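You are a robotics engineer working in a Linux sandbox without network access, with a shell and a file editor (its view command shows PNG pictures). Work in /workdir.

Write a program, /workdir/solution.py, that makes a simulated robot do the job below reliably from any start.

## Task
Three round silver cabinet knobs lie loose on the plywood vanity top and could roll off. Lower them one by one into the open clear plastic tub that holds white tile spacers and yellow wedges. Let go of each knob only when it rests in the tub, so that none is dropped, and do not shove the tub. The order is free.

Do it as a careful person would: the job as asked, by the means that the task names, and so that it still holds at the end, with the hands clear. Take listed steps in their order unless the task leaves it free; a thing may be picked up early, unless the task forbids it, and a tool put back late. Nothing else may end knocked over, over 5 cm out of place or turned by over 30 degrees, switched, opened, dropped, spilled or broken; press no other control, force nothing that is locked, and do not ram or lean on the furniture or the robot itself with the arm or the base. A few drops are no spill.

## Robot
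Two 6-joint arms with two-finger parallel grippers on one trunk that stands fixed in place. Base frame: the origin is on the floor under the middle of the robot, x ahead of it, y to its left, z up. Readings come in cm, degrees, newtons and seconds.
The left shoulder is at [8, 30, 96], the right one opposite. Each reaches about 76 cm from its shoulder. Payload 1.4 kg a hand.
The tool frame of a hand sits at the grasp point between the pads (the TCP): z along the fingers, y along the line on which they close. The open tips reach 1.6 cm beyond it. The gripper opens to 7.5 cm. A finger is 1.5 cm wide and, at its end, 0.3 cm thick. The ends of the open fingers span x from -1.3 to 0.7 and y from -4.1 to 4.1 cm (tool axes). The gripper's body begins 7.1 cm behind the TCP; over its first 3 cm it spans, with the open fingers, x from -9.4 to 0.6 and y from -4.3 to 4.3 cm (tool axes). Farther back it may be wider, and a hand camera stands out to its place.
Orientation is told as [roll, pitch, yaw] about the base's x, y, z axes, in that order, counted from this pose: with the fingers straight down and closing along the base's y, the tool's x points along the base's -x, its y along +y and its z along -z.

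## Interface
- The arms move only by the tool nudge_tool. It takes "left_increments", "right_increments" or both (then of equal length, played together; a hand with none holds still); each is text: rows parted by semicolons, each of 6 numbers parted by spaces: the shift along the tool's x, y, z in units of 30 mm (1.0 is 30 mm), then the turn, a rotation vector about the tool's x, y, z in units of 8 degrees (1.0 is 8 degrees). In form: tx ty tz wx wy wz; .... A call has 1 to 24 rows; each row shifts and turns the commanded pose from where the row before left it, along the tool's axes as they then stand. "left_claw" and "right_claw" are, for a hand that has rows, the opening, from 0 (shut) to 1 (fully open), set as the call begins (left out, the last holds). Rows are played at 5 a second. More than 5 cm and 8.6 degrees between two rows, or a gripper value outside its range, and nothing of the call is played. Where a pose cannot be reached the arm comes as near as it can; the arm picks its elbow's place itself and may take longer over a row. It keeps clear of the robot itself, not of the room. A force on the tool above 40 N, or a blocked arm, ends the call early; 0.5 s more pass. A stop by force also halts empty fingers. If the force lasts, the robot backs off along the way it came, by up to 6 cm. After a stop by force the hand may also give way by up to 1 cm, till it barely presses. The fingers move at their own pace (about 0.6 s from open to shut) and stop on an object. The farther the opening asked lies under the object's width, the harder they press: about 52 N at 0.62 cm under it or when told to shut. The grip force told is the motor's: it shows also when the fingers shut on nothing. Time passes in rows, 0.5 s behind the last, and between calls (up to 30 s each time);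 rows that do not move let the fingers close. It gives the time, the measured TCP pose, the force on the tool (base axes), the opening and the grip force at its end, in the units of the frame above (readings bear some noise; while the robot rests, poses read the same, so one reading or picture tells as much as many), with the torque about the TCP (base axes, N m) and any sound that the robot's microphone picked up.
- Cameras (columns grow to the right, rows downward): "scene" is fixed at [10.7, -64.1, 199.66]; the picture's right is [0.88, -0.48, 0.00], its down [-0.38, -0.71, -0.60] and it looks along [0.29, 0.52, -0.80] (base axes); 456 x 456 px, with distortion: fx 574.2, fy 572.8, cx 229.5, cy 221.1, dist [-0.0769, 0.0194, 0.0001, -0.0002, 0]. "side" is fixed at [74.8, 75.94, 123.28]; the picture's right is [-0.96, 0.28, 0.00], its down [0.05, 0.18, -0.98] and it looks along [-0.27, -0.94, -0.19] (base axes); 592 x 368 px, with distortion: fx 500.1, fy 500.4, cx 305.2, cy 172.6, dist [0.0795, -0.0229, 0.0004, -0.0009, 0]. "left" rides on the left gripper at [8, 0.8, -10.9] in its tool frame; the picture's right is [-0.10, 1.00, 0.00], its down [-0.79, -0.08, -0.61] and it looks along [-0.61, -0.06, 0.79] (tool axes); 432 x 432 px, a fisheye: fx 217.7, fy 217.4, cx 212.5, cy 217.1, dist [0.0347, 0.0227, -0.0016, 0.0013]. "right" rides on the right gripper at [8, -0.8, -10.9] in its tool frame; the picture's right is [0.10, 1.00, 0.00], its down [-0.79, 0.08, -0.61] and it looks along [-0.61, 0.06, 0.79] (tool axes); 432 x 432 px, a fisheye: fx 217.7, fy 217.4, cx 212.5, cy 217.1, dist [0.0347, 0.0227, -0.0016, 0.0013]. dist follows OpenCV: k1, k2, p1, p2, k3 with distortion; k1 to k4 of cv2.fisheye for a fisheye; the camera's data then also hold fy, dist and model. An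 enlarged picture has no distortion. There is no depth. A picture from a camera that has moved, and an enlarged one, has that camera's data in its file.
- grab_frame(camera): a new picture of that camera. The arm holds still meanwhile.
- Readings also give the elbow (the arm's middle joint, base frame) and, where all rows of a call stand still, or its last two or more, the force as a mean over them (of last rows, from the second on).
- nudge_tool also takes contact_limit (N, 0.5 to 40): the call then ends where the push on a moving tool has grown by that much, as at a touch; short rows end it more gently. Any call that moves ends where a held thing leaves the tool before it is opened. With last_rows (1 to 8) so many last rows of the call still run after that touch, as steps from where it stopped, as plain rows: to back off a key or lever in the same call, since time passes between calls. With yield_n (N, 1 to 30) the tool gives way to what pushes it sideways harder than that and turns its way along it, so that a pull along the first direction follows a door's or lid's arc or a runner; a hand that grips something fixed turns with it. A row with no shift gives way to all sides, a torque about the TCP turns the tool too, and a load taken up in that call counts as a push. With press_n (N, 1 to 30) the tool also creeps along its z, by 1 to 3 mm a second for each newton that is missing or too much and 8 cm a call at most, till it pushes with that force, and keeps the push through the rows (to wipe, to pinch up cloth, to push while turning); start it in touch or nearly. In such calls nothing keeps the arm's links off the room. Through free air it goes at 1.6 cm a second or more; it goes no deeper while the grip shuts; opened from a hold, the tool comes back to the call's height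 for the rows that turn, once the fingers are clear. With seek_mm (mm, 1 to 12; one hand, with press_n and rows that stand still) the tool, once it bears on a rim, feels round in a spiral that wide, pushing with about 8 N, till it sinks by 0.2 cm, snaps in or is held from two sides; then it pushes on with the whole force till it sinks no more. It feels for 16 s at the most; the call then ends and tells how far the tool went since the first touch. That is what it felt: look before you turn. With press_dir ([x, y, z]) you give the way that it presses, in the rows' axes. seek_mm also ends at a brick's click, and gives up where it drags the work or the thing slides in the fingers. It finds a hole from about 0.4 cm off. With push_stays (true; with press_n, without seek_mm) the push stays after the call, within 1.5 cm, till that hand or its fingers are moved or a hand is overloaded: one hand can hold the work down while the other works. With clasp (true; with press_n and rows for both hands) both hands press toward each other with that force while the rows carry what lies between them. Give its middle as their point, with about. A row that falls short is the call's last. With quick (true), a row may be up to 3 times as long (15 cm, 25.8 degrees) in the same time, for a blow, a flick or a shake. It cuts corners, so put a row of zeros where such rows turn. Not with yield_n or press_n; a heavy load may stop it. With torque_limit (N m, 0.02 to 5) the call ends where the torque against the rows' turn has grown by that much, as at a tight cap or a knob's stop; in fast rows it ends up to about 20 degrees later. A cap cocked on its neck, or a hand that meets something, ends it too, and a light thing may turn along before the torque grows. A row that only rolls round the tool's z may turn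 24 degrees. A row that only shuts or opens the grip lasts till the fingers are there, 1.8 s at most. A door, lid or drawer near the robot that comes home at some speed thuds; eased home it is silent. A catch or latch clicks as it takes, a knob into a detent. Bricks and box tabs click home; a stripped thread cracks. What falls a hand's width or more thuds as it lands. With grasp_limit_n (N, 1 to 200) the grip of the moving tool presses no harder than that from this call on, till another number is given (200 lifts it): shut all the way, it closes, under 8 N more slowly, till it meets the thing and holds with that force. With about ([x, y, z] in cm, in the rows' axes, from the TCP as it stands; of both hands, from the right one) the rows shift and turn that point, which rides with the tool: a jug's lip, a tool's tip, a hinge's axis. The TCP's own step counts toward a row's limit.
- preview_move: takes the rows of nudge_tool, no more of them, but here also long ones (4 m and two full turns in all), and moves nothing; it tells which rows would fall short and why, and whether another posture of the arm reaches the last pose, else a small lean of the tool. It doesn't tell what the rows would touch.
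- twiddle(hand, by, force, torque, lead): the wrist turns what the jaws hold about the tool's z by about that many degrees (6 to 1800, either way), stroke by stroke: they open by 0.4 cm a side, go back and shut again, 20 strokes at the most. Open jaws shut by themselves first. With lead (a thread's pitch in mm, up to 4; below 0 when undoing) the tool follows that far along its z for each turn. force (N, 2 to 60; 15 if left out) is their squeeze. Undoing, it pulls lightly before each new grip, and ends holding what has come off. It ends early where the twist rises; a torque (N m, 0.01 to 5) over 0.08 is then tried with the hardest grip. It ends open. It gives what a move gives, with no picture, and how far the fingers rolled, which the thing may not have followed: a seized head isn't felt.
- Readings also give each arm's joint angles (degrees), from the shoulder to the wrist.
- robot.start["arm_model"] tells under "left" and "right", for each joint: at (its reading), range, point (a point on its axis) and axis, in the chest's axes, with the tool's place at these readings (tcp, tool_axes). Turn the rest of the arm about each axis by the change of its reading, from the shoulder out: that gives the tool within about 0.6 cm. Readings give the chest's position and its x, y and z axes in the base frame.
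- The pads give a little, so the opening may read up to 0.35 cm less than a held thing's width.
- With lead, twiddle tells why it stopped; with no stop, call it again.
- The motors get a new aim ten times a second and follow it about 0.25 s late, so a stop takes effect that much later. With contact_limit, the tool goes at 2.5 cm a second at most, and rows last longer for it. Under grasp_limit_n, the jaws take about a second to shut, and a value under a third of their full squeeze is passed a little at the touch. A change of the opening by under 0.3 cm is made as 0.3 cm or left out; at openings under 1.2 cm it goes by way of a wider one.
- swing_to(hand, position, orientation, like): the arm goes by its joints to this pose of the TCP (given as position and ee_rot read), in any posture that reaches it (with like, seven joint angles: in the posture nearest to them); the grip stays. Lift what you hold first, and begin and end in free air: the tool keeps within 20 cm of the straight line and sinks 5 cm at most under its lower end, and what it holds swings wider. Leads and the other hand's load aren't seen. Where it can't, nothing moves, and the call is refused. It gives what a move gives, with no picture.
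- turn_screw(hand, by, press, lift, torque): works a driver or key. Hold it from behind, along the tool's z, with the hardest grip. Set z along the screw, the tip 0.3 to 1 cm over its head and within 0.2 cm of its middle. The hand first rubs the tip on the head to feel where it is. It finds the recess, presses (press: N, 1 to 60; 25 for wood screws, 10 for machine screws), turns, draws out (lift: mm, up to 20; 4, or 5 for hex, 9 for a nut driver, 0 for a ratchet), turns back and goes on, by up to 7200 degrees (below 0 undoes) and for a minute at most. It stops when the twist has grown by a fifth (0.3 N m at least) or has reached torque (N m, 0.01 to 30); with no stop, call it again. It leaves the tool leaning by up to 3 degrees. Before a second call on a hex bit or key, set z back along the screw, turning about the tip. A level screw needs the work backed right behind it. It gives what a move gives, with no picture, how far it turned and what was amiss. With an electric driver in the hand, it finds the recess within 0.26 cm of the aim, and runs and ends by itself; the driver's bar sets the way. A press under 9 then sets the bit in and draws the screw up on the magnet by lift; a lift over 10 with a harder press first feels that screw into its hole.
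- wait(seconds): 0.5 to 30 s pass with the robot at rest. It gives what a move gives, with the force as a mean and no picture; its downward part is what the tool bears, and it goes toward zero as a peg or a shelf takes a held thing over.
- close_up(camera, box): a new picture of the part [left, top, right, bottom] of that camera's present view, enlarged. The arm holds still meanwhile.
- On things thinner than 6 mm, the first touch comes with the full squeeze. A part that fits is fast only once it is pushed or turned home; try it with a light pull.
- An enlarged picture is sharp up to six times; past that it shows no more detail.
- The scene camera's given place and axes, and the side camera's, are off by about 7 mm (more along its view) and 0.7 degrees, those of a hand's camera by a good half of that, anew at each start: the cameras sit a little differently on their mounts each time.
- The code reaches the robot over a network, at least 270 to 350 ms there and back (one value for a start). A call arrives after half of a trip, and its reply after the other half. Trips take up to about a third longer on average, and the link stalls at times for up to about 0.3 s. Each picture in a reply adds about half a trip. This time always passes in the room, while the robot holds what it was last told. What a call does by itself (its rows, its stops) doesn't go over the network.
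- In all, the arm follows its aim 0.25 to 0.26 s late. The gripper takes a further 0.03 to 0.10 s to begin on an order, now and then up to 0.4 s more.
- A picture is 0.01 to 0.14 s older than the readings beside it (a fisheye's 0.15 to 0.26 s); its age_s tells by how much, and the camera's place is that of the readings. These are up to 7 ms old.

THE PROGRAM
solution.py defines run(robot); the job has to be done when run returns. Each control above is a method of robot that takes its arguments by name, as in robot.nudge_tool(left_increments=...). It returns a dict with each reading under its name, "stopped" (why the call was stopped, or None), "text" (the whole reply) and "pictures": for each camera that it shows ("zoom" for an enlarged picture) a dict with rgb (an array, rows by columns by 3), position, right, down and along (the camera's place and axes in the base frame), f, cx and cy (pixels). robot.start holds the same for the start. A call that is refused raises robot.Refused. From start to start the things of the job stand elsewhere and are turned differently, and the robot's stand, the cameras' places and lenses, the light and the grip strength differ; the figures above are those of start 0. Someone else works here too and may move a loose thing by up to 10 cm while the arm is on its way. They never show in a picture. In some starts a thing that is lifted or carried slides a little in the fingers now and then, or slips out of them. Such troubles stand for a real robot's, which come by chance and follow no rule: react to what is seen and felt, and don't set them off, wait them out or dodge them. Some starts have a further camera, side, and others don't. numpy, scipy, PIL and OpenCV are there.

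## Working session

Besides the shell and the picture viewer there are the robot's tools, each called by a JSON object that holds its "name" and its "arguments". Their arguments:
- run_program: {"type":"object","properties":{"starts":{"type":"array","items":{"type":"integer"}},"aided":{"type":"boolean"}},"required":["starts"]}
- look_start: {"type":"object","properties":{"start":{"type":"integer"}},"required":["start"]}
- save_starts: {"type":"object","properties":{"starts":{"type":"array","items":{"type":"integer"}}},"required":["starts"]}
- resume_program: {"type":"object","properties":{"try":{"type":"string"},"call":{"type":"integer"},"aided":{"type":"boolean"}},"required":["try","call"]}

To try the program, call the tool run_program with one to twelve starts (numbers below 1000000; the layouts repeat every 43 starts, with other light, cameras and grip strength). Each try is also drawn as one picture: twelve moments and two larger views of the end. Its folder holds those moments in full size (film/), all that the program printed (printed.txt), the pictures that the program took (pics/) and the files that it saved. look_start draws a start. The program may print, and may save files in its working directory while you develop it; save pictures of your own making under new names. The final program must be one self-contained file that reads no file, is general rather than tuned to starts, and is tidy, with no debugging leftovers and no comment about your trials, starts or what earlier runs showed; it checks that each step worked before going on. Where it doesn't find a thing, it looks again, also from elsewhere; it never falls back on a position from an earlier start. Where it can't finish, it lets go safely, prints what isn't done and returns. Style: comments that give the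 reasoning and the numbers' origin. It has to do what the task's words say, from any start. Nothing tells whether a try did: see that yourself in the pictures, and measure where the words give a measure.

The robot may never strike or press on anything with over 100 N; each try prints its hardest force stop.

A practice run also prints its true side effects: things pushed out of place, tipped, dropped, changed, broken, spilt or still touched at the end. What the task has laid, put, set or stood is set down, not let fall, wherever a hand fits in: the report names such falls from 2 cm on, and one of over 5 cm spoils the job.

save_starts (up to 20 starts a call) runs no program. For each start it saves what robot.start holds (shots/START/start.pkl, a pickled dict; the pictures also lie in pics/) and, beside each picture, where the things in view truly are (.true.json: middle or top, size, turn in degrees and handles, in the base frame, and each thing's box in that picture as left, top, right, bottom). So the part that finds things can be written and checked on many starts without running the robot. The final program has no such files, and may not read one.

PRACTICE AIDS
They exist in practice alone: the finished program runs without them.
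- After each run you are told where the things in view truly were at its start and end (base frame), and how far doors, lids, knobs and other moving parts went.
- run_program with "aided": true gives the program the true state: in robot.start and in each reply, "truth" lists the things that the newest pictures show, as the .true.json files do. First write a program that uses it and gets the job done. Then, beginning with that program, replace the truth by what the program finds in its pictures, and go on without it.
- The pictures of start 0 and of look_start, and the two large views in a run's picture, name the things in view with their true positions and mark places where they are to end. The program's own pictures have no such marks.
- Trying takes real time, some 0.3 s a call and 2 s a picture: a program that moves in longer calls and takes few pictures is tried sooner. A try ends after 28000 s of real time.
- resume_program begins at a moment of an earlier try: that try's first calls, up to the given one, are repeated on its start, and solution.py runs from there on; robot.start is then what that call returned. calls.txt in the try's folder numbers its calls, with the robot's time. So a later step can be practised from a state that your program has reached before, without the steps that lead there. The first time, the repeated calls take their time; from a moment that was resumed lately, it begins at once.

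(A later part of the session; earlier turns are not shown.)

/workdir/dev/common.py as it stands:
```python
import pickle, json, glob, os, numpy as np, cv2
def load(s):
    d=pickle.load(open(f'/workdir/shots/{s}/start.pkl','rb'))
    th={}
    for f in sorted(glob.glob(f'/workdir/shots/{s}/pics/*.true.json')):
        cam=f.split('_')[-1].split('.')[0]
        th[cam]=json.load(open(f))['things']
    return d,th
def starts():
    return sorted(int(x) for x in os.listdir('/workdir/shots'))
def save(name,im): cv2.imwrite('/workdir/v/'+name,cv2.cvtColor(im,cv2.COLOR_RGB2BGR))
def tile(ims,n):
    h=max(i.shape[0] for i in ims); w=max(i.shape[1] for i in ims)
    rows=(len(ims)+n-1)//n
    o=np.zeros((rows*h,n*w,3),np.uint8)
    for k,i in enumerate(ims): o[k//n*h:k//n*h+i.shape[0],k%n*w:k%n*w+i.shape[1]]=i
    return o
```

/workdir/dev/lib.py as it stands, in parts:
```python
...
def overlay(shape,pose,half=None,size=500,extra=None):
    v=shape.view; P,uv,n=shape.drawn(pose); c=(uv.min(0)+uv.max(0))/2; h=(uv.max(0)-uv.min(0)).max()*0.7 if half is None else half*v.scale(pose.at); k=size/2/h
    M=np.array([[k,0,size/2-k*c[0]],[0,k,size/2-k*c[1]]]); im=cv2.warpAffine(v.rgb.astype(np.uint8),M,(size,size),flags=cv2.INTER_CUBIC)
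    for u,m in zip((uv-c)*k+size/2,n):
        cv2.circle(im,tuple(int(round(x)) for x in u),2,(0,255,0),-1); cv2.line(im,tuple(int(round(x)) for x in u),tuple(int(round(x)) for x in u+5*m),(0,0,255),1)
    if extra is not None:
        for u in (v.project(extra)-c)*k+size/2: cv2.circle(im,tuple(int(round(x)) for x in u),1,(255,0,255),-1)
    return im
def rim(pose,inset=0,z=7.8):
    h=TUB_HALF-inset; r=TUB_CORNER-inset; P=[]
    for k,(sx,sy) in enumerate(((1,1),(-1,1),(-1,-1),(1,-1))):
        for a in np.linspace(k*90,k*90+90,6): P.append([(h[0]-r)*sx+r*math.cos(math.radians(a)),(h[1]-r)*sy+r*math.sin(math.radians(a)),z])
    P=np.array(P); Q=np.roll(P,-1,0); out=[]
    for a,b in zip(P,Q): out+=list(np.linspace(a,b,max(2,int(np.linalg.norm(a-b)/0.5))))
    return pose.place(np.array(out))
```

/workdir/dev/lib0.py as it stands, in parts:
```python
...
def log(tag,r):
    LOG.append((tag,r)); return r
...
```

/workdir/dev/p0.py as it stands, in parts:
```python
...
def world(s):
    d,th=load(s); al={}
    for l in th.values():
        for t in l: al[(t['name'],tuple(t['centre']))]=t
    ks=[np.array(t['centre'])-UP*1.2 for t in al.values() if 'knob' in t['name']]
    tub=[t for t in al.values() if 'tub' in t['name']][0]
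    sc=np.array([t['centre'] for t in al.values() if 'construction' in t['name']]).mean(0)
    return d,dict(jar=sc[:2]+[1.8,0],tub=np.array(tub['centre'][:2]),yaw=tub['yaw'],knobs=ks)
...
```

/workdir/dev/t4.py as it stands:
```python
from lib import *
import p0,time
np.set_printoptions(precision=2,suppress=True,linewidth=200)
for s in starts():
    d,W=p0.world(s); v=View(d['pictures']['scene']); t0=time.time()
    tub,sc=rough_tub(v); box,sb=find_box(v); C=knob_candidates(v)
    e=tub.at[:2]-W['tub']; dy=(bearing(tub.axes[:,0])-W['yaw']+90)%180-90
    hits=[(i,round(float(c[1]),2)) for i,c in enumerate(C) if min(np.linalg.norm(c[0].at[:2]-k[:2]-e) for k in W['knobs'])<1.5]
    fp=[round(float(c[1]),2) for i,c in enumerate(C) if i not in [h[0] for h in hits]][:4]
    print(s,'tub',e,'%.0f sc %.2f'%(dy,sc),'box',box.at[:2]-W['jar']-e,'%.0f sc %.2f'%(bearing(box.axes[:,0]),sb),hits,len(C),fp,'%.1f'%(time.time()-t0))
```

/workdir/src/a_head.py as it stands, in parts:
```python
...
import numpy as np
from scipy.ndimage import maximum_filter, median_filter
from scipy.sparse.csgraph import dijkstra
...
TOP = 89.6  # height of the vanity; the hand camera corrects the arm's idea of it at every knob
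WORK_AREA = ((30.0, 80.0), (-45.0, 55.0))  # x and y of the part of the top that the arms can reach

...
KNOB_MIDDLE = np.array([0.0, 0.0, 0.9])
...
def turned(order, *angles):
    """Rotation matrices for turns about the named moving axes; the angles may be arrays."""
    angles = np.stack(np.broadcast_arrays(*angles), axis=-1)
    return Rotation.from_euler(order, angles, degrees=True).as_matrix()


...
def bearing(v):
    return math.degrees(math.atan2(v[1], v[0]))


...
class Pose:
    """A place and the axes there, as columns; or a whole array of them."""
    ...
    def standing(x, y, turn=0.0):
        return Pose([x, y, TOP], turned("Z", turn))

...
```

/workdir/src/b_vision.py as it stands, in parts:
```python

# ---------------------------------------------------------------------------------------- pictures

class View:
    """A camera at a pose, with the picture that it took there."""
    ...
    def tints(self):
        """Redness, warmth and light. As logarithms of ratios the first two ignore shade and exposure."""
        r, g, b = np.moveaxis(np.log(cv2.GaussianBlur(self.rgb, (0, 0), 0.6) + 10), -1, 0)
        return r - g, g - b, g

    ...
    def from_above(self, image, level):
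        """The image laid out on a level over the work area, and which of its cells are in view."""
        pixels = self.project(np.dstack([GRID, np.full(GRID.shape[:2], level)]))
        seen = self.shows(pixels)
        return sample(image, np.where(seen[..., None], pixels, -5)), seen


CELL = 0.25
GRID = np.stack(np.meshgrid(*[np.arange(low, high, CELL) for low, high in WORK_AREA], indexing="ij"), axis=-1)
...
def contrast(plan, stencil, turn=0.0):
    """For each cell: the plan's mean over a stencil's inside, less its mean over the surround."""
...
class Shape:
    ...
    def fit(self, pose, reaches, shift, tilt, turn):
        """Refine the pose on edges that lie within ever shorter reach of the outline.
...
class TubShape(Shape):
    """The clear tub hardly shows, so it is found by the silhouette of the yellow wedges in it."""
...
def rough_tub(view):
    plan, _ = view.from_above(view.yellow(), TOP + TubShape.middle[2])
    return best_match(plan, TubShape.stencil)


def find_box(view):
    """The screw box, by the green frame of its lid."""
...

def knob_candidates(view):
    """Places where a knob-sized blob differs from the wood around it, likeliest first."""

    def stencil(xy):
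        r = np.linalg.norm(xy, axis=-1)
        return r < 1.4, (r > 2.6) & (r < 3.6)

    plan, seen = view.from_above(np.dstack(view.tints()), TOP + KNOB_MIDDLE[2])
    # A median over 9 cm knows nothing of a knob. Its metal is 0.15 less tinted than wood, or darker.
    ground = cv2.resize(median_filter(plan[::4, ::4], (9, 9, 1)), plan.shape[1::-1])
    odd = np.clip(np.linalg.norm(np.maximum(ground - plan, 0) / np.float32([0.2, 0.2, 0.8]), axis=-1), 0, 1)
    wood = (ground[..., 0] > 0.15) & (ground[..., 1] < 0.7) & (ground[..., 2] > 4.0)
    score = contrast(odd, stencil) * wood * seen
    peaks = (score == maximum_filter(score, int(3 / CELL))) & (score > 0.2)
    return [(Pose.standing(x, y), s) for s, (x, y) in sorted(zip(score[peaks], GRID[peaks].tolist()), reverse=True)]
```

```bash
cd /workdir/src; python - <<'E'
s=open('a_head.py').read()
s=s.replace("""    return Rotation.from_euler(order, angles, degrees=True).as_matrix()
""","""    rotations = Rotation.from_euler(order, angles.reshape(-1, len(order)), degrees=True)
    return rotations.as_matrix().reshape(angles.shape[:-1] + (3, 3))
""")
open('a_head.py','w').write(s)
E
cd ../dev; python t4.py
```

```text
0 tub [ 0.75 -1.4 ] 4 sc 0.65 box [-0.01  0.38] 90 sc 0.79 [(0, 0.88), (1, 0.86), (7, 0.65)] 43 [0.75, 0.74, 0.7, 0.7] 0.5
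1 tub [-0.75  0.3 ] 0 sc 0.73 box [-0.01 -0.57] 95 sc 0.61 [(0, 0.91), (1, 0.88), (3, 0.74)] 62 [0.76, 0.73, 0.73, 0.69] 0.4
2 tub [-0.7   0.85] -4 sc 0.54 box [ 0.94 -0.62] 95 sc 0.80 [(0, 0.85), (1, 0.81), (8, 0.67)] 76 [0.75, 0.73, 0.73, 0.72] 0.4
3 tub [0.3 0.1] -2 sc 0.65 box [ 1.06 -1.09] 95 sc 0.82 [(0, 0.84), (1, 0.81), (2, 0.8)] 59 [0.75, 0.75, 0.73, 0.65] 0.4
4 tub [ 0.65 -0.1 ] 0 sc 0.76 box [-0.54 -1.39] 95 sc 0.72 [(0, 0.85), (1, 0.83), (2, 0.76)] 79 [0.73, 0.69, 0.68, 0.67] 0.4
5 tub [1.5 1.2] -3 sc 0.59 box [-0.39  0.31] 95 sc 0.53 [(0, 0.86), (1, 0.79), (6, 0.66)] 51 [0.72, 0.7, 0.68, 0.67] 0.4
6 tub [-0.15  0.85] 2 sc 0.61 box [-1.11  0.38] 90 sc 0.45 [(0, 0.78), (1, 0.78), (6, 0.68)] 51 [0.77, 0.75, 0.73, 0.7] 0.4
7 tub [-0.15  1.1 ] 0 sc 0.58 box [-0.74  0.66] 95 sc 0.81 [(0, 0.9), (1, 0.88), (4, 0.76)] 49 [0.79, 0.78, 0.73, 0.71] 0.5
8 tub [-1.2   2.55] -2 sc 0.50 box [ 0.81 -0.04] 95 sc 0.78 [(0, 0.85), (1, 0.81), (3, 0.76)] 67 [0.77, 0.73, 0.68, 0.66] 0.4
9 tub [ 1.5  -1.85] 2 sc 0.62 box [ 0.24 -2.67] 95 sc 0.90 [(0, 0.89), (1, 0.88), (3, 0.78)] 65 [0.79, 0.74, 0.71, 0.71] 0.4
10 tub [-0.55 -1.55] 4 sc 0.27 box [ 1.66 -1.94] 0 sc 0.25 [(1, 0.85), (3, 0.8), (10, 0.67)] 73 [0.85, 0.84, 0.74, 0.73] 0.4
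11 tub [-1.75  1.3 ] 0 sc 0.59 box [ 0.86 -0.79] 95 sc 0.89 [(0, 0.85), (1, 0.78), (2, 0.76)] 80 [0.73, 0.71, 0.7, 0.7] 0.4
12 tub [-0.8  -0.15] -2 sc 0.55 box [-0.21 -0.87] 95 sc 0.50 [(0, 0.85), (1, 0.81), (9, 0.54)] 48 [0.78, 0.76, 0.66, 0.62] 0.4
13 tub [0.5  0.95] -2 sc 0.69 box [-1.02 -1.53] 95 sc 0.86 [(0, 0.93), (2, 0.85), (4, 0.7)] 65 [0.88, 0.74, 0.68, 0.67] 0.4
14 tub [ 0.7 -0.8] 5 sc 0.57 box [ 0.29 -1.47] 95 sc 0.84 [(0, 0.88), (1, 0.88), (2, 0.86)] 70 [0.78, 0.77, 0.71, 0.7] 0.4
15 tub [-0.45  1.3 ] -2 sc 0.68 box [ 0.69 -0.57] 95 sc 0.93 [(0, 0.85), (1, 0.84), (2, 0.82)] 57 [0.78, 0.76, 0.75, 0.66] 0.4
16 tub [0.  1.6] 5 sc 0.64 box [ 0.24 -0.12] 90 sc 0.81 [(0, 0.9), (1, 0.9), (2, 0.84)] 48 [0.75, 0.72, 0.71, 0.69] 0.4
17 tub [1.35 0.25] -5 sc 0.59 box [0.14 0.48] 90 sc 0.81 [(0, 0.86), (1, 0.83), (2, 0.83)] 65 [0.78, 0.69, 0.68, 0.66] 0.4
18 tub [ 1.1  -1.55] -1 sc 0.73 box [-0.61 -0.97] 95 sc 0.66 [(0, 0.89), (1, 0.85), (2, 0.82)] 73 [0.74, 0.73, 0.72, 0.7] 0.4
19 tub [ 1.2  -1.45] 0 sc 0.65 box [ 0.04 -1.07] 95 sc 0.89 [(0, 0.91), (1, 0.84), (4, 0.74)] 46 [0.81, 0.8, 0.74, 0.73] 0.4
```

```bash
cd /workdir/dev; cat > t5.py <<'E'
from lib import *
import p0
ims=[]
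for s in (0,2,5,10,12,13):
    d,W=p0.world(s); v=View(d['pictures']['scene']); C=knob_candidates(v)
    im,_=v.from_above(v.rgb,TOP+0.9); im=cv2.resize(im.astype(np.uint8),None,fx=1.5,fy=1.5)
    for i,(p,sc) in enumerate(C[:12]):
        c=((p.at[:2]-GRID[0,0])/CELL*1.5).astype(int); cv2.circle(im,(int(c[1]),int(c[0])),14,(0,255,0),1); cv2.putText(im,str(i),(int(c[1])+12,int(c[0])),0,0.5,(0,255,255),1)
    ims.append(im)
save('a.png',tile(ims,3))
E
python t5.py
```

```text
(no output)
```

View /workdir/v/a.png

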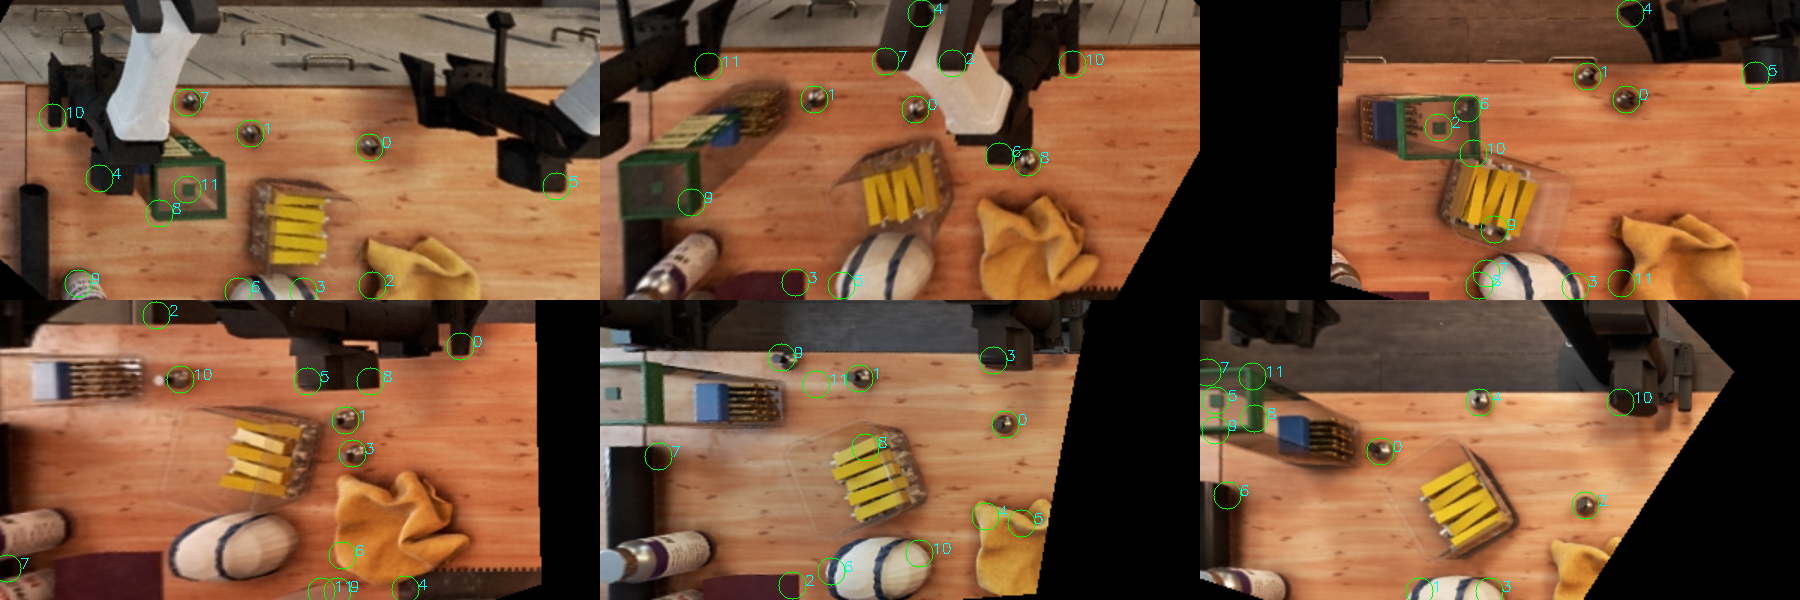

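```bash
cd /workdir/src; python - <<'E'
s=open('b_vision.py').read()
i=s.index('def knob_candidates')
s=s[:i]+'''def knob_candidates(view):
    """Places where a knob-sized blob differs from the wood around it, likeliest first."""

    def stencil(xy):
        r = np.linalg.norm(xy, axis=-1)
        return r < 1.4, (r > 2.3) & (r < 3.3)

    plan, seen = view.from_above(np.dstack(view.tints()), TOP + KNOB_MIDDLE[2])
    redness, warmth, light = np.moveaxis(plan, -1, 0)
    wood = np.float32((redness > 0.2) & (warmth > 0.15) & (warmth < 0.7) & (light > 4.3))
    nearby = cv2.GaussianBlur(wood, (0, 0), 3 / CELL)
    ground = cv2.GaussianBlur(plan * wood[..., None], (0, 0), 3 / CELL) / (nearby[..., None] + 1e-6)
    # The metal is about 0.2 less tinted than the wood, or darker.
    odd = np.clip(np.linalg.norm(np.maximum(ground - plan, 0) / np.float32([0.2, 0.2, 0.8]), axis=-1), 0, 1)
    # Its highlights tell a knob from the corner of a big, evenly dark or white thing.
    window = (int(2 / CELL),) * 2
    sparkle = np.sqrt(np.maximum(cv2.blur(light**2, window) - cv2.blur(light, window) ** 2, 0))
    score = contrast(odd, stencil) * np.clip(sparkle / 0.35, 0.3, 1) * (nearby > 0.2) * seen
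    peaks = (score == maximum_filter(score, int(3 / CELL))) & (score > 0.2)
    return [(Pose.standing(x, y), s) for s, (x, y) in sorted(zip(score[peaks], GRID[peaks].tolist()), reverse=True)]
'''
open('b_vision.py','w').write(s)
s=open('a_head.py').read().replace('maximum_filter, median_filter','maximum_filter').replace('(30.0, 80.0), (-45.0, 55.0)','(30.0, 82.0), (-45.0, 55.0)')
open('a_head.py','w').write(s)
E
cd ../dev; cat > t4.py <<'E'
from lib import *
import p0,time
np.set_printoptions(precision=2,suppress=True,linewidth=200)
ims=[]
for s in starts():
    d,W=p0.world(s); v=View(d['pictures']['scene']); t0=time.time()
    tub,sc=rough_tub(v); box,sb=find_box(v); C=knob_candidates(v)
    S=TubShape(v); fits=[S.fit(tub@Pose([0,0,0],turned('Z',a)),(1.0,0.6,0.4,0.3),1.0,0.7,8) for a in (0,90,180,270)]
    tub,q=max(fits,key=lambda f:f[1]); ims.append(overlay(S,tub,10,360))
    lev=v.pose.at+(tub.at-v.pose.at)*(TOP-v.pose.at[2])/(tub.at[2]-v.pose.at[2])
    e=lev[:2]-W['tub']; dy=(bearing(tub.axes[:,0])-W['yaw']+180)%360-180
    hits=[(i,round(float(c[1]),2)) for i,c in enumerate(C) if min(np.linalg.norm(c[0].at[:2]-k[:2]-e) for k in W['knobs'])<1.8]
    fp=[round(float(c[1]),2) for i,c in enumerate(C) if i not in [h[0] for h in hits]][:4]
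    print(s,'tub',e,'z %.1f'%tub.at[2],'%.0f sc %.2f'%(dy,sc),np.array([f[1] for f in fits]),'box',box.at[:2]-W['jar']-e,'%.0f sc %.2f'%(bearing(box.axes[:,0]),sb),hits,len(C),fp,'%.1f'%(time.time()-t0),v.pose.at[1].round())
save('a.png',tile(ims,5))
E
python t4.py
```

```text
0 tub [ 0.63 -1.87] z 87.6 1 sc 0.65 [0.26 0.32 0.34 0.3 ] box [0.11 0.85] 90 sc 0.79 [(0, 0.85), (1, 0.84), (2, 0.75)] 41 [0.66, 0.54, 0.54, 0.52] 0.5 -64.0
1 tub [-0.75  0.72] z 88.3 1 sc 0.73 [0.28 0.22 0.3  0.18] box [-0.01 -0.98] 95 sc 0.61 [(0, 0.92), (1, 0.78), (2, 0.75)] 46 [0.48, 0.48, 0.44, 0.43] 0.5 49.0
2 tub [-1.25  0.35] z 88.3 2 sc 0.54 [0.37 0.19 0.25 0.11] box [ 1.49 -0.11] 95 sc 0.80 [(0, 0.85), (1, 0.76), (2, 0.6)] 56 [0.52, 0.51, 0.49, 0.46] 0.5 64.0
3 tub [0.53 0.  ] z 86.3 0 sc 0.65 [0.7  0.12 0.48 0.14] box [ 0.83 -0.99] 95 sc 0.82 [(0, 0.85), (1, 0.8), (2, 0.8)] 30 [0.71, 0.59, 0.56, 0.55] 0.5 80.0
4 tub [ 0.59 -0.34] z 88.2 -2 sc 0.76 [0.33 0.25 0.43 0.27] box [-0.48 -1.14] 95 sc 0.72 [(0, 0.87), (1, 0.79), (2, 0.72)] 45 [0.53, 0.45, 0.43, 0.42] 0.5 44.0
5 tub [1.45 1.44] z 88.9 1 sc 0.59 [0.61 0.13 0.28 0.11] box [-0.34  0.07] 95 sc 0.53 [(0, 0.82), (2, 0.75)] 39 [0.75, 0.55, 0.54, 0.52] 0.5 -49.0
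6 tub [-0.18  0.68] z 89.9 1 sc 0.61 [0.44 0.33 0.54 0.2 ] box [-1.08  0.55] 90 sc 0.45 [(0, 0.76), (1, 0.73), (3, 0.56)] 40 [0.58, 0.56, 0.55, 0.54] 0.5 -55.0
7 tub [-0.3   1.35] z 88.7 0 sc 0.58 [0.34 0.11 0.66 0.13] box [-0.59  0.41] 95 sc 0.81 [(0, 0.85), (1, 0.84), (2, 0.72)] 43 [0.59, 0.58, 0.57, 0.56] 0.5 -55.0
8 tub [-0.85  2.61] z 89.2 -176 sc 0.50 [0.28 0.14 0.28 0.27] box [ 0.46 -0.1 ] 95 sc 0.78 [(0, 0.85), (1, 0.79), (2, 0.78)] 52 [0.6, 0.51, 0.5, 0.47] 0.5 -74.0
9 tub [ 1.37 -2.09] z 88.7 0 sc 0.62 [0.55 0.23 0.26 0.12] box [ 0.37 -2.42] 95 sc 0.90 [(0, 0.86), (1, 0.8), (2, 0.65)] 38 [0.63, 0.59, 0.52, 0.52] 0.5 56.0
10 tub [-0.19 -1.48] z 88.1 2 sc 0.27 [0.27 0.18 0.37 0.2 ] box [ 1.3 -2. ] 0 sc 0.25 [(0, 0.77), (1, 0.72), (2, 0.62)] 61 [0.57, 0.57, 0.56, 0.52] 0.5 101.0
11 tub [-1.65  1.5 ] z 87.7 1 sc 0.59 [0.26 0.26 0.39 0.29] box [ 0.76 -0.99] 95 sc 0.89 [(0, 0.86), (1, 0.74), (3, 0.58)] 54 [0.58, 0.55, 0.54, 0.52] 0.5 47.0
12 tub [-0.89  0.  ] z 88.7 -1 sc 0.55 [0.47 0.26 0.3  0.26] box [-0.12 -1.02] 95 sc 0.50 [(0, 0.85), (1, 0.73), (12, 0.35)] 34 [0.48, 0.47, 0.46, 0.46] 0.5 61.0
13 tub [0.4  0.75] z 87.3 -0 sc 0.69 [0.28 0.15 0.54 0.15] box [-0.92 -1.33] 95 sc 0.86 [(0, 0.85), (1, 0.82), (3, 0.59)] 36 [0.64, 0.55, 0.51, 0.43] 0.5 47.0
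14 tub [ 0.33 -1.14] z 87.8 0 sc 0.57 [0.44 0.21 0.26 0.15] box [ 0.66 -1.13] 95 sc 0.84 [(0, 0.86), (1, 0.85), (2, 0.85)] 37 [0.62, 0.58, 0.53, 0.49] 0.5 53.0
15 tub [-0.27  1.51] z 87.0 1 sc 0.68 [0.3  0.15 0.39 0.19] box [ 0.52 -0.78] 95 sc 0.93 [(0, 0.83), (1, 0.8), (2, 0.76)] 33 [0.47, 0.43, 0.42, 0.41] 0.4 49.0
16 tub [0.13 1.58] z 88.5 -0 sc 0.64 [0.29 0.23 0.59 0.23] box [ 0.12 -0.1 ] 90 sc 0.81 [(0, 0.87), (1, 0.84), (2, 0.78)] 36 [0.63, 0.54, 0.48, 0.48] 0.4 -52.0
17 tub [1.56 0.19] z 87.5 0 sc 0.59 [0.53 0.16 0.4  0.12] box [-0.07  0.55] 90 sc 0.81 [(0, 0.87), (1, 0.85), (2, 0.82)] 44 [0.58, 0.57, 0.53, 0.5] 0.4 -55.0
18 tub [ 0.92 -1.  ] z 89.2 -0 sc 0.73 [0.45 0.24 0.39 0.27] box [-0.43 -1.51] 95 sc 0.66 [(0, 0.85), (1, 0.81), (2, 0.75)] 44 [0.54, 0.53, 0.52, 0.47] 0.4 56.0
19 tub [ 0.92 -1.47] z 87.6 0 sc 0.65 [0.28 0.21 0.4  0.14] box [ 0.32 -1.05] 95 sc 0.89 [(0, 0.89), (1, 0.88), (4, 0.48)] 41 [0.63, 0.57, 0.48, 0.46] 0.4 42.0
```

View /workdir/v/a.png

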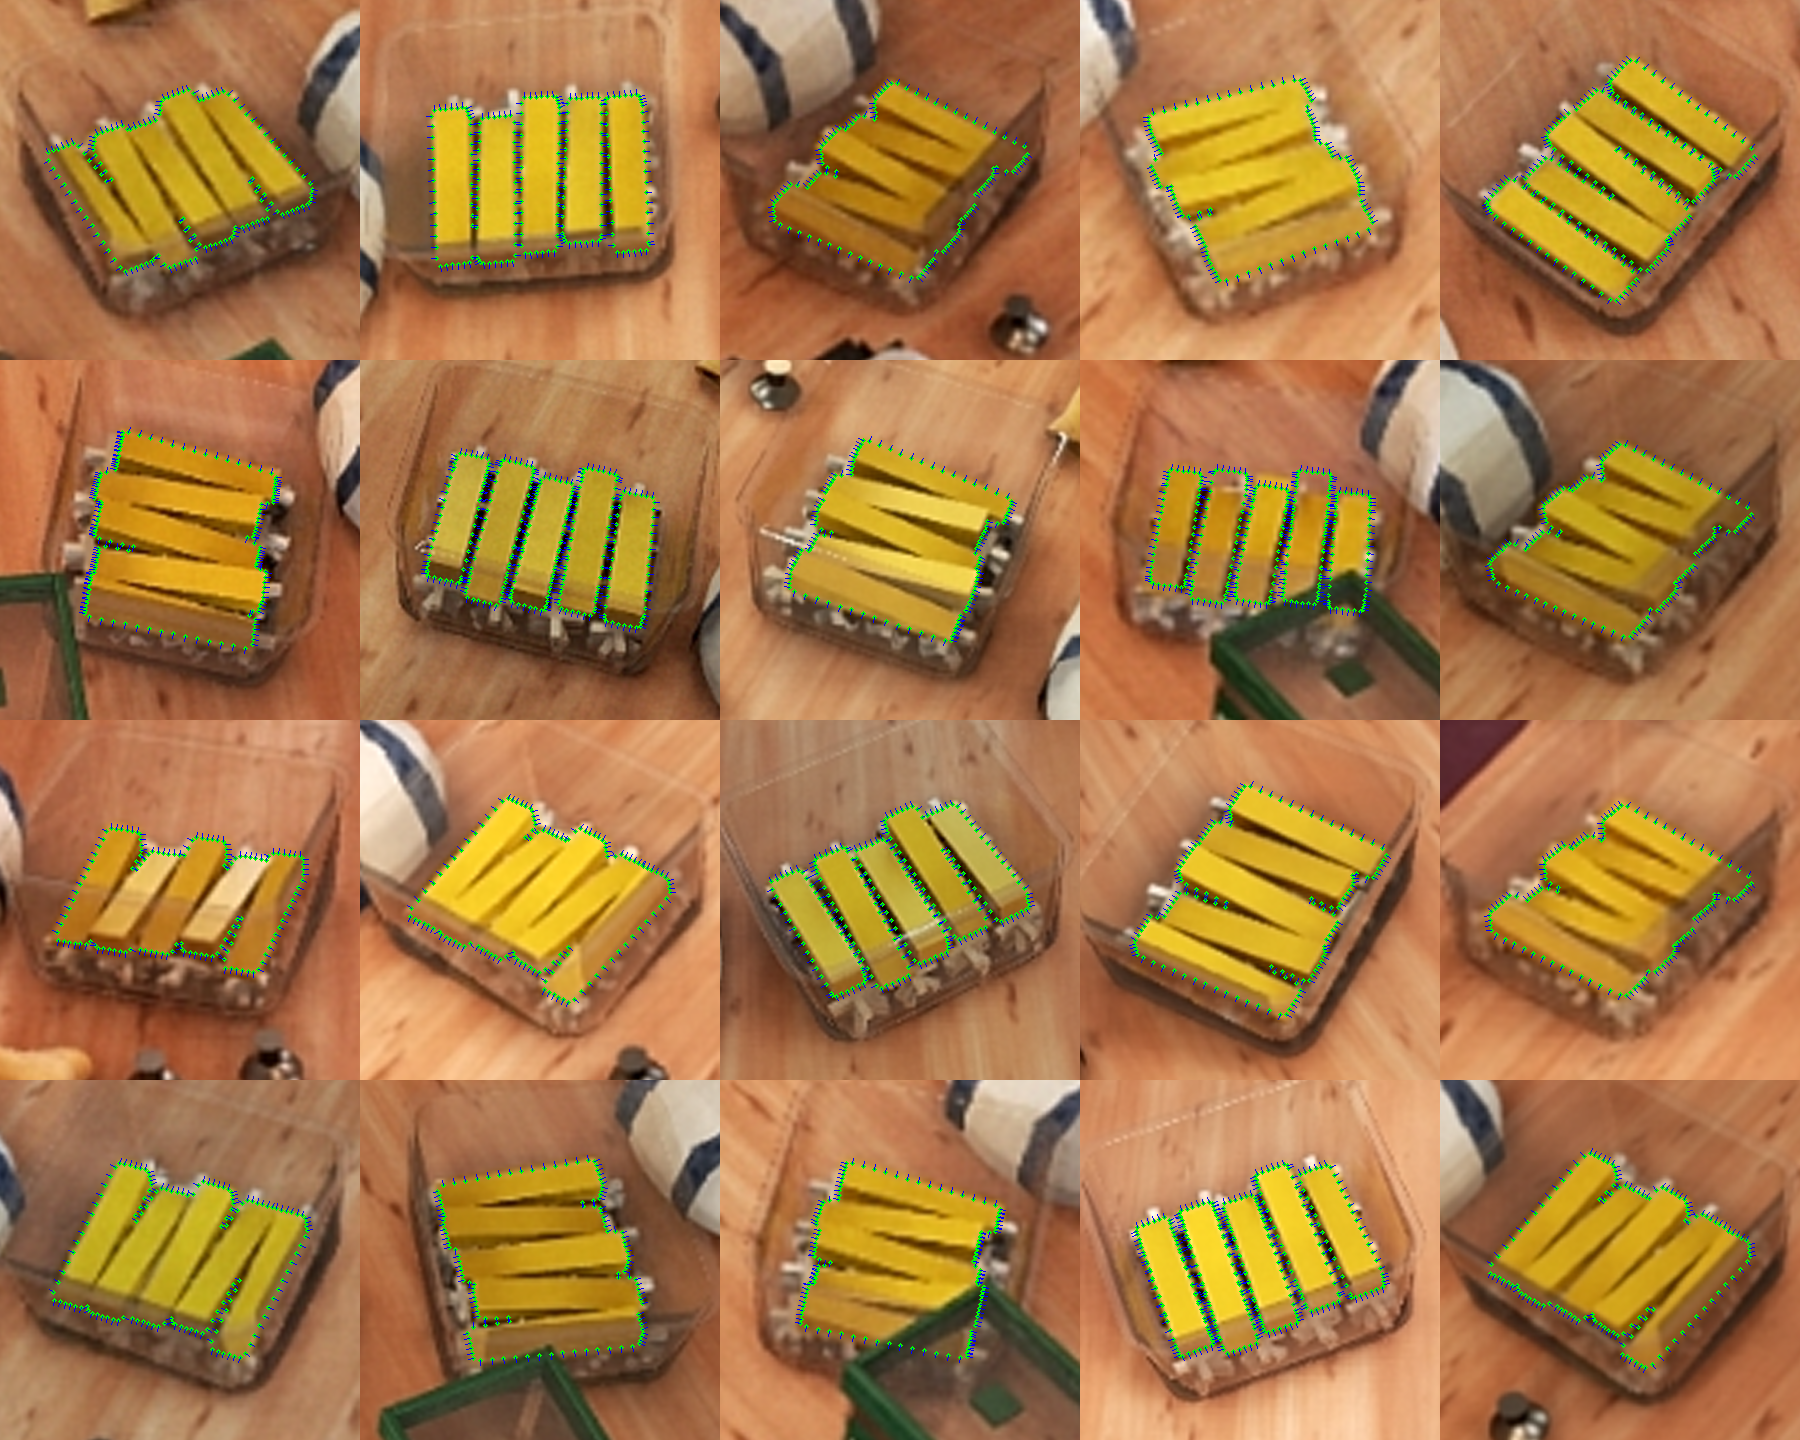

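```bash
cd /workdir/dev; cat > t6.py <<'E'
from lib import *
ims=[]
def fit_tub(v,tub,tilt=3):
    S=TubShape(v); fits=[S.fit(tub@Pose([0,0,0],turned('Z',a)),(1.2,0.8,0.5,0.3,0.15,0.1),2.0,tilt,10) for a in (0,90,180,270)]
    t,q=max(fits,key=lambda f:f[1]); return S,t,np.array([f[1] for f in fits])
L=pickle.load(open('/workdir/runs/002_start0/log.pkl','rb'))
Z=[r for t,r in L if 'zoom' in r.get('pictures',{})]
for i in (1,2):
    v=View(Z[i]['pictures']['zoom']); tub,sc=rough_tub(v); S,t,q=fit_tub(v,tub,0.7); print(t.at,bearing(t.axes[:,0]),np.degrees(t.axes[:2,2]),sc,q)
    ims.append(overlay(S,t,10,900,np.vstack([rim(t),rim(t,TUB_LIP),rim(t,0.9,0)])))
save('b.png',tile(ims,2)); ims=[]
for run in ('003_start0','004_start0'):
  for tag,r in pickle.load(open(f'/workdir/runs/{run}/log.pkl','rb')):
    if 'left' in r.get('pictures',{}) and tag!='start':
        v=View(r['pictures']['left']); T=[x for x in r['truth'] if 'tub' in x['name']]
        if not T or np.linalg.norm(v.pose.at-T[0]['centre'])>24: continue
        T=T[0]; tub,sc=rough_tub(v); S,t,q=fit_tub(v,tub)
        print(run,'eye',v.pose.at,'rough',tub.at[:2]-T['centre'][:2],'%.0f %.2f'%((bearing(tub.axes[:,0])-T['yaw']+90)%180-90,sc),'fit',t.at-T['centre']+[0,0,3.9],'%.1f'%((bearing(t.axes[:,0])-T['yaw']+180)%360-180),np.degrees(t.axes[:2,2]),q)
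        ims.append(overlay(S,t,11,450,np.vstack([rim(t),rim(t,TUB_LIP)])))
save('a.png',tile(ims,4))
E
python t6.py
```

```text
[66.18  4.27 89.53] -94.20372786917086 [ 0.14 -0.13] 0.262323 [0.24 0.14 0.27 0.08]
[67.38  3.38 88.88] -94.14720631327813 [-0.04  0.3 ] 0.6827756 [0.11 0.1  0.45 0.09]
003_start0 eye [ 53.5   11.23 102.04] rough [0.25 0.1 ] 4 0.51 fit [ 0.72  0.03 -0.48] -1.7 [ 0.61 -0.05] [0.14 0.14 0.59 0.13]
003_start0 eye [ 53.45  11.3  101.63] rough [0.  0.6] -1 0.47 fit [ 0.62  0.14 -0.73] -1.8 [ 0.95 -0.22] [0.14 0.08 0.61 0.08]
003_start0 eye [ 53.11  11.39 102.89] rough [0.25 0.35] -1 0.55 fit [ 0.74  0.03 -0.51] -1.6 [ 0.55 -0.09] [0.15 0.08 0.59 0.13]
004_start0 eye [ 53.74  13.54 101.68] rough [0.  0.1] 4 0.45 fit [ 0.82 -0.18 -0.59] -1.3 [ 0.19 -0.46] [0.17 0.14 0.51 0.1 ]
004_start0 eye [54.04 13.42 93.33] rough [-2.75  1.35] -6 0.15 fit [ 0.8  -0.14 -0.41] -2.4 [ 1.17 -0.42] [0.24 0.17 0.39 0.17]
004_start0 eye [ 52.09  14.19 100.41] rough [0.05 0.4 ] 1 0.32 fit [ 0.73 -0.16 -0.43] -0.3 [ 0.85 -0.19] [0.28 0.13 0.48 0.15]
004_start0 eye [53.21  8.48 94.93] rough [-1.85  0.1 ] 8 0.21 fit [ 1.34  0.16 -0.5 ] 0.7 [1.8  0.18] [0.26 0.1  0.52 0.19]
004_start0 eye [51.39  9.26 98.61] rough [-1.  -0.1] 11 0.31 fit [ 1.19 -0.32 -0.51] 2.1 [1.46 0.46] [0.23 0.14 0.55 0.13]
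```

View /workdir/v/a.png

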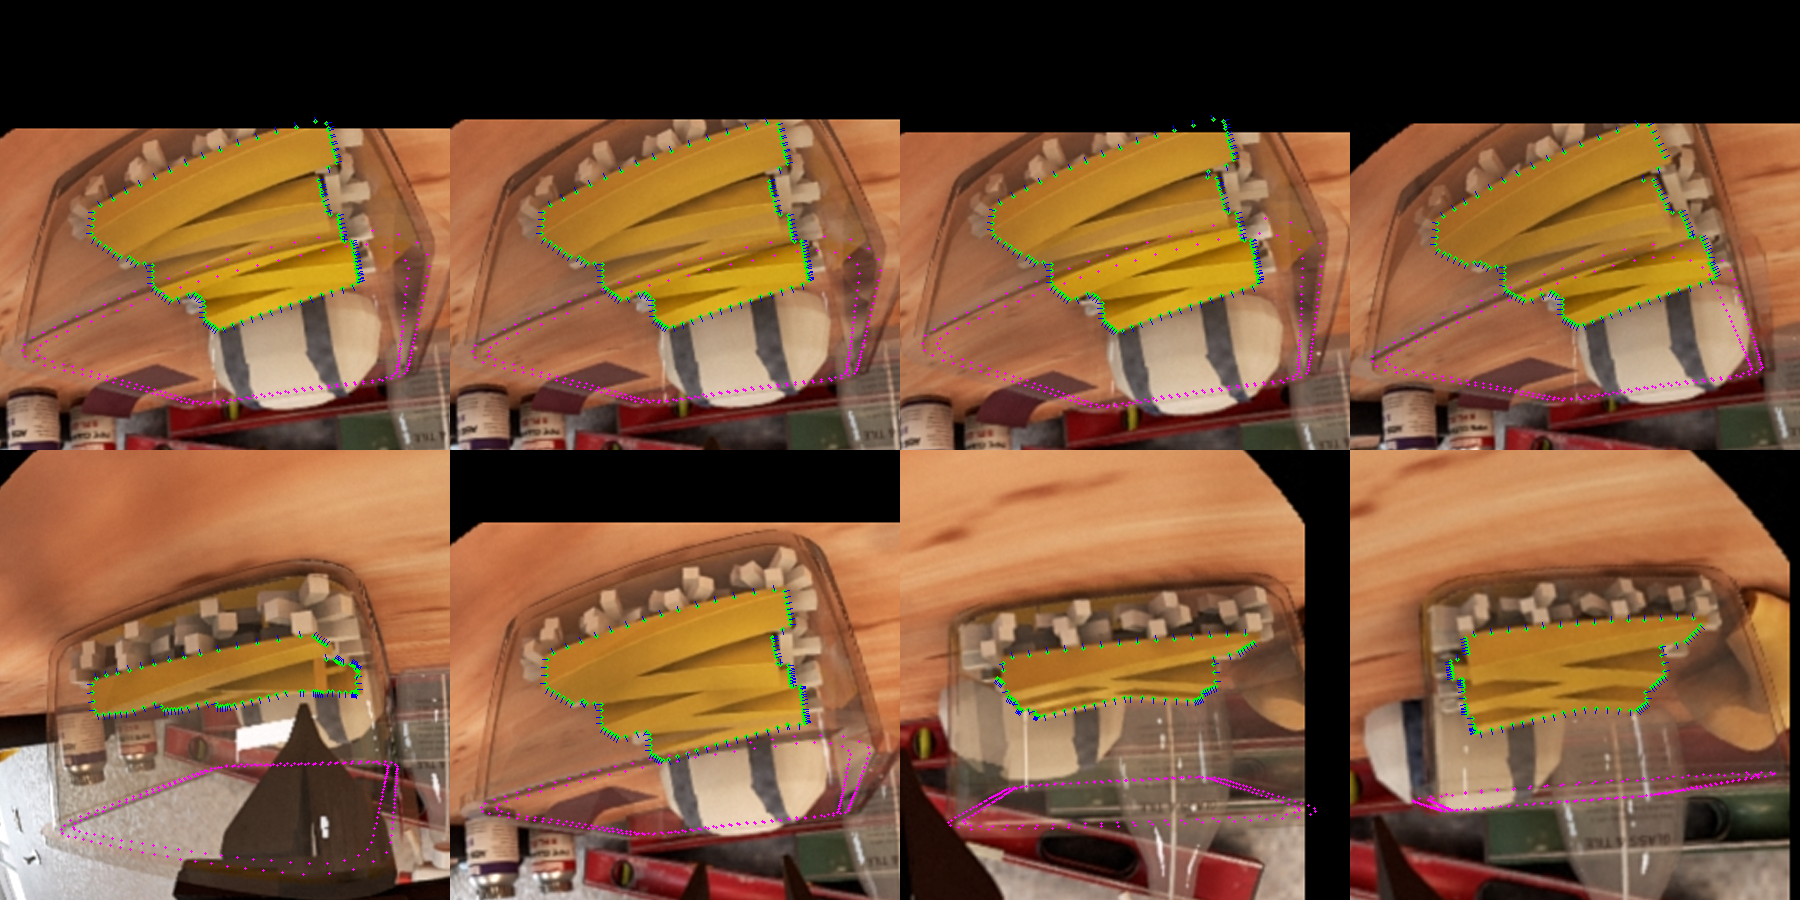

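View /workdir/v/b.png

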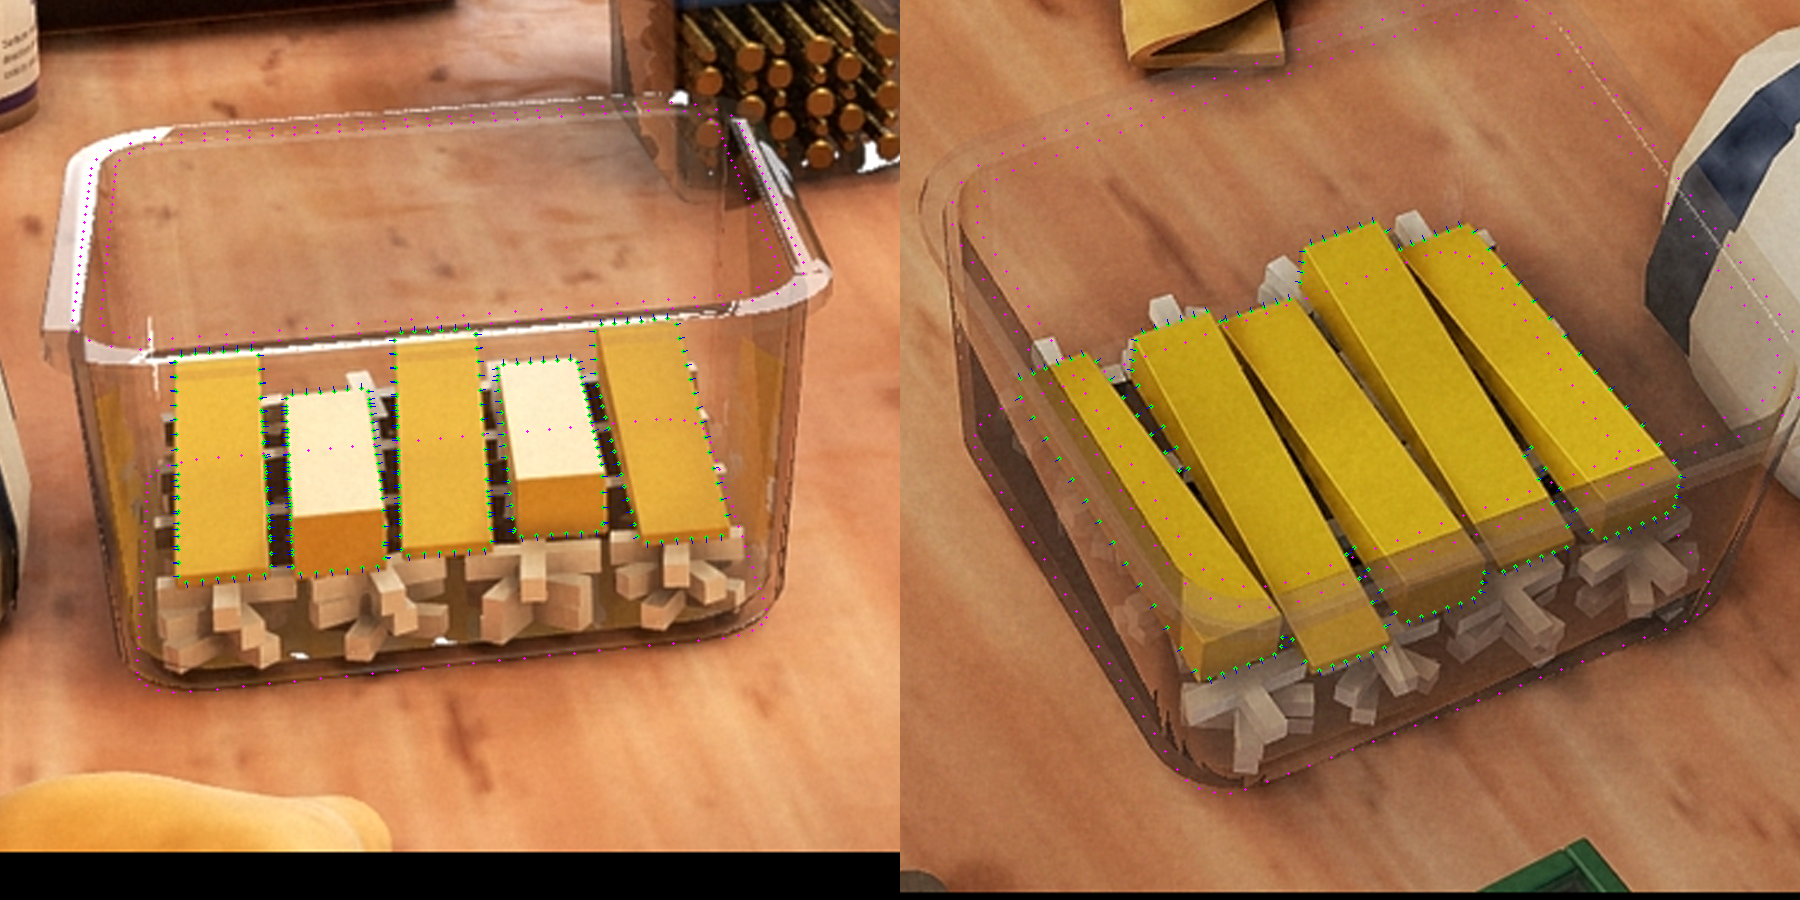

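```bash
cd /workdir; python - <<'E'
import pickle,numpy as np
for run in ('002_start0','003_start0'):
  for tag,r in pickle.load(open(f'/workdir/runs/{run}/log.pkl','rb')):
    t=r.get('text','')
    if 'reach' in t or r.get('stopped'): print(tag,r.get('stopped'),'|',t[:420].split('clock')[0].replace('\n',' / '))
L=pickle.load(open('/workdir/runs/005_start1/log.pkl','rb'))
for tag,r in L[:3]:
    for k,p in r.get('pictures',{}).items(): print(k,{a:b for a,b in p.items() if a!='rgb'})
print(L[2][1]['text'])
E
```

```text
move None | 
move None | 
move None | 
move stopped in row 2 (left hand): the force on the tool changed by as much as was asked; the commanded pose now lies on the row's line, as far along as the tool got | 
move None | 
scene {'position': array([ 46.83,  48.83, 177.8 ]), 'right': array([-0.9953,  0.0966,  0.    ]), 'down': array([ 0.0845,  0.8708, -0.4843]), 'along': array([-0.0468, -0.482 , -0.8749]), 'f': 562.6, 'cx': 229.5, 'cy': 221.1, 'fy': 561.3, 'dist': array([-0.0769,  0.0194,  0.0001, -0.0002,  0.    ]), 'model': 'radial', 'age_s': 0.103}
right {'position': array([ 22.6 , -30.96,  99.33]), 'right': array([-0.0963,  0.9953, -0.0075]), 'down': array([0.7829, 0.0803, 0.6169]), 'along': array([ 0.6146,  0.0536, -0.7869]), 'f': 217.7, 'cx': 212.5, 'cy': 217.1, 'fy': 217.4, 'dist': array([ 0.0347,  0.0227, -0.0016,  0.0013]), 'model': 'fisheye', 'age_s': 0.174}
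left {'position': array([22.48, 30.95, 99.38]), 'right': array([0.0978, 0.9952, 0.0058]), 'down': array([ 0.7847, -0.0806,  0.6146]), 'along': array([ 0.6121, -0.0557, -0.7888]), 'f': 217.7, 'cx': 212.5, 'cy': 217.1, 'fy': 217.4, 'dist': array([ 0.0347,  0.0227, -0.0016,  0.0013]), 'model': 'fisheye', 'age_s': 0.179}
side {'position': array([  78.36, -107.44,  148.9 ]), 'right': array([0.9564, 0.2922, 0.    ]), 'down': array([ 0.0956, -0.3129, -0.9449]), 'along': array([-0.2761,  0.9037, -0.3272]), 'f': 513.8, 'cx': 305.2, 'cy': 172.6, 'fy': 514.1, 'dist': array([ 0.0795, -0.0229,  0.0004, -0.0009,  0.    ]), 'model': 'radial', 'age_s': 0.088}
zoom {'position': array([22.48, 30.96, 99.38]), 'right': array([0.0972, 0.9952, 0.0059]), 'down': array([ 0.7847, -0.0803,  0.6147]), 'along': array([ 0.6122, -0.0552, -0.7888]), 'f': 551.3, 'cx': 217.3, 'cy': 242.8, 'age_s': 0.178}
clock: 2.0
left_position: [30.43, 30.09, 99.18]
left_ee_rot: [0.3, 0.7, -0.1]
left_force: [-1.9, 0.7, -3.8]
left_moment: [0.02, -0.07, -0.05]
left_gripper_width: 7.5
left_gripper_force: 0.1
left_joint angles: [0.0, 4.1, 0.0, 97.8, 78.7, 90.3, -0.1]
left_elbow: [9.91, 30.0, 122.31]
right_position: [30.69, -30.24, 88.44]
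right_ee_rot: [-0.4, -0.3, -0.1]
right_force: [0.1, 0.2, 0.2]
right_moment: [0.01, 0.02, -0.03]
right_gripper_width: 7.5
right_gripper_force: 0.0
right_joint angles: [-0.3, 7.9, 0.0, 118.4, 53.4, 90.4, -0.2]
right_elbow: [11.59, -29.99, 122.1]
left joints allow a turn about the tool's z of: [120.0, -120.0]
chest position: [0.0, -0.01, 96.0]
chest axes: [[1.0, 0.0, 0.0], [0.0, 1.0, 0.0], [0.0, 0.0, 1.0]]
```

```bash
cd /workdir; python - <<'E'
import pickle,numpy as np
for run in ('002_start0','003_start0'):
  for tag,r in pickle.load(open(f'/workdir/runs/{run}/log.pkl','rb')):
    t=r.get('text','')
    for l in t.split('\n'):
        if 'reach' in l: print(tag,l)
E
```

```text
move left hand out of reach, approached as far as the arm can: row 5 (row 5: joint 4 at its end (1 is at the shoulder); short by 2.0 cm and 0.0 degrees)
move left hand out of reach, approached as far as the arm can: row 1 (row 1: joint 4 at its end (1 is at the shoulder); short by 0.4 cm and 0.0 degrees)
move left hand out of reach, approached as far as the arm can: row 1 (row 1: joint 4 at its end (1 is at the shoulder); short by 1.0 cm and 0.0 degrees)
move left hand out of reach, approached as far as the arm can: row 1 (row 1: the arm is stretched; short by 0.5 cm and 0.0 degrees)
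```

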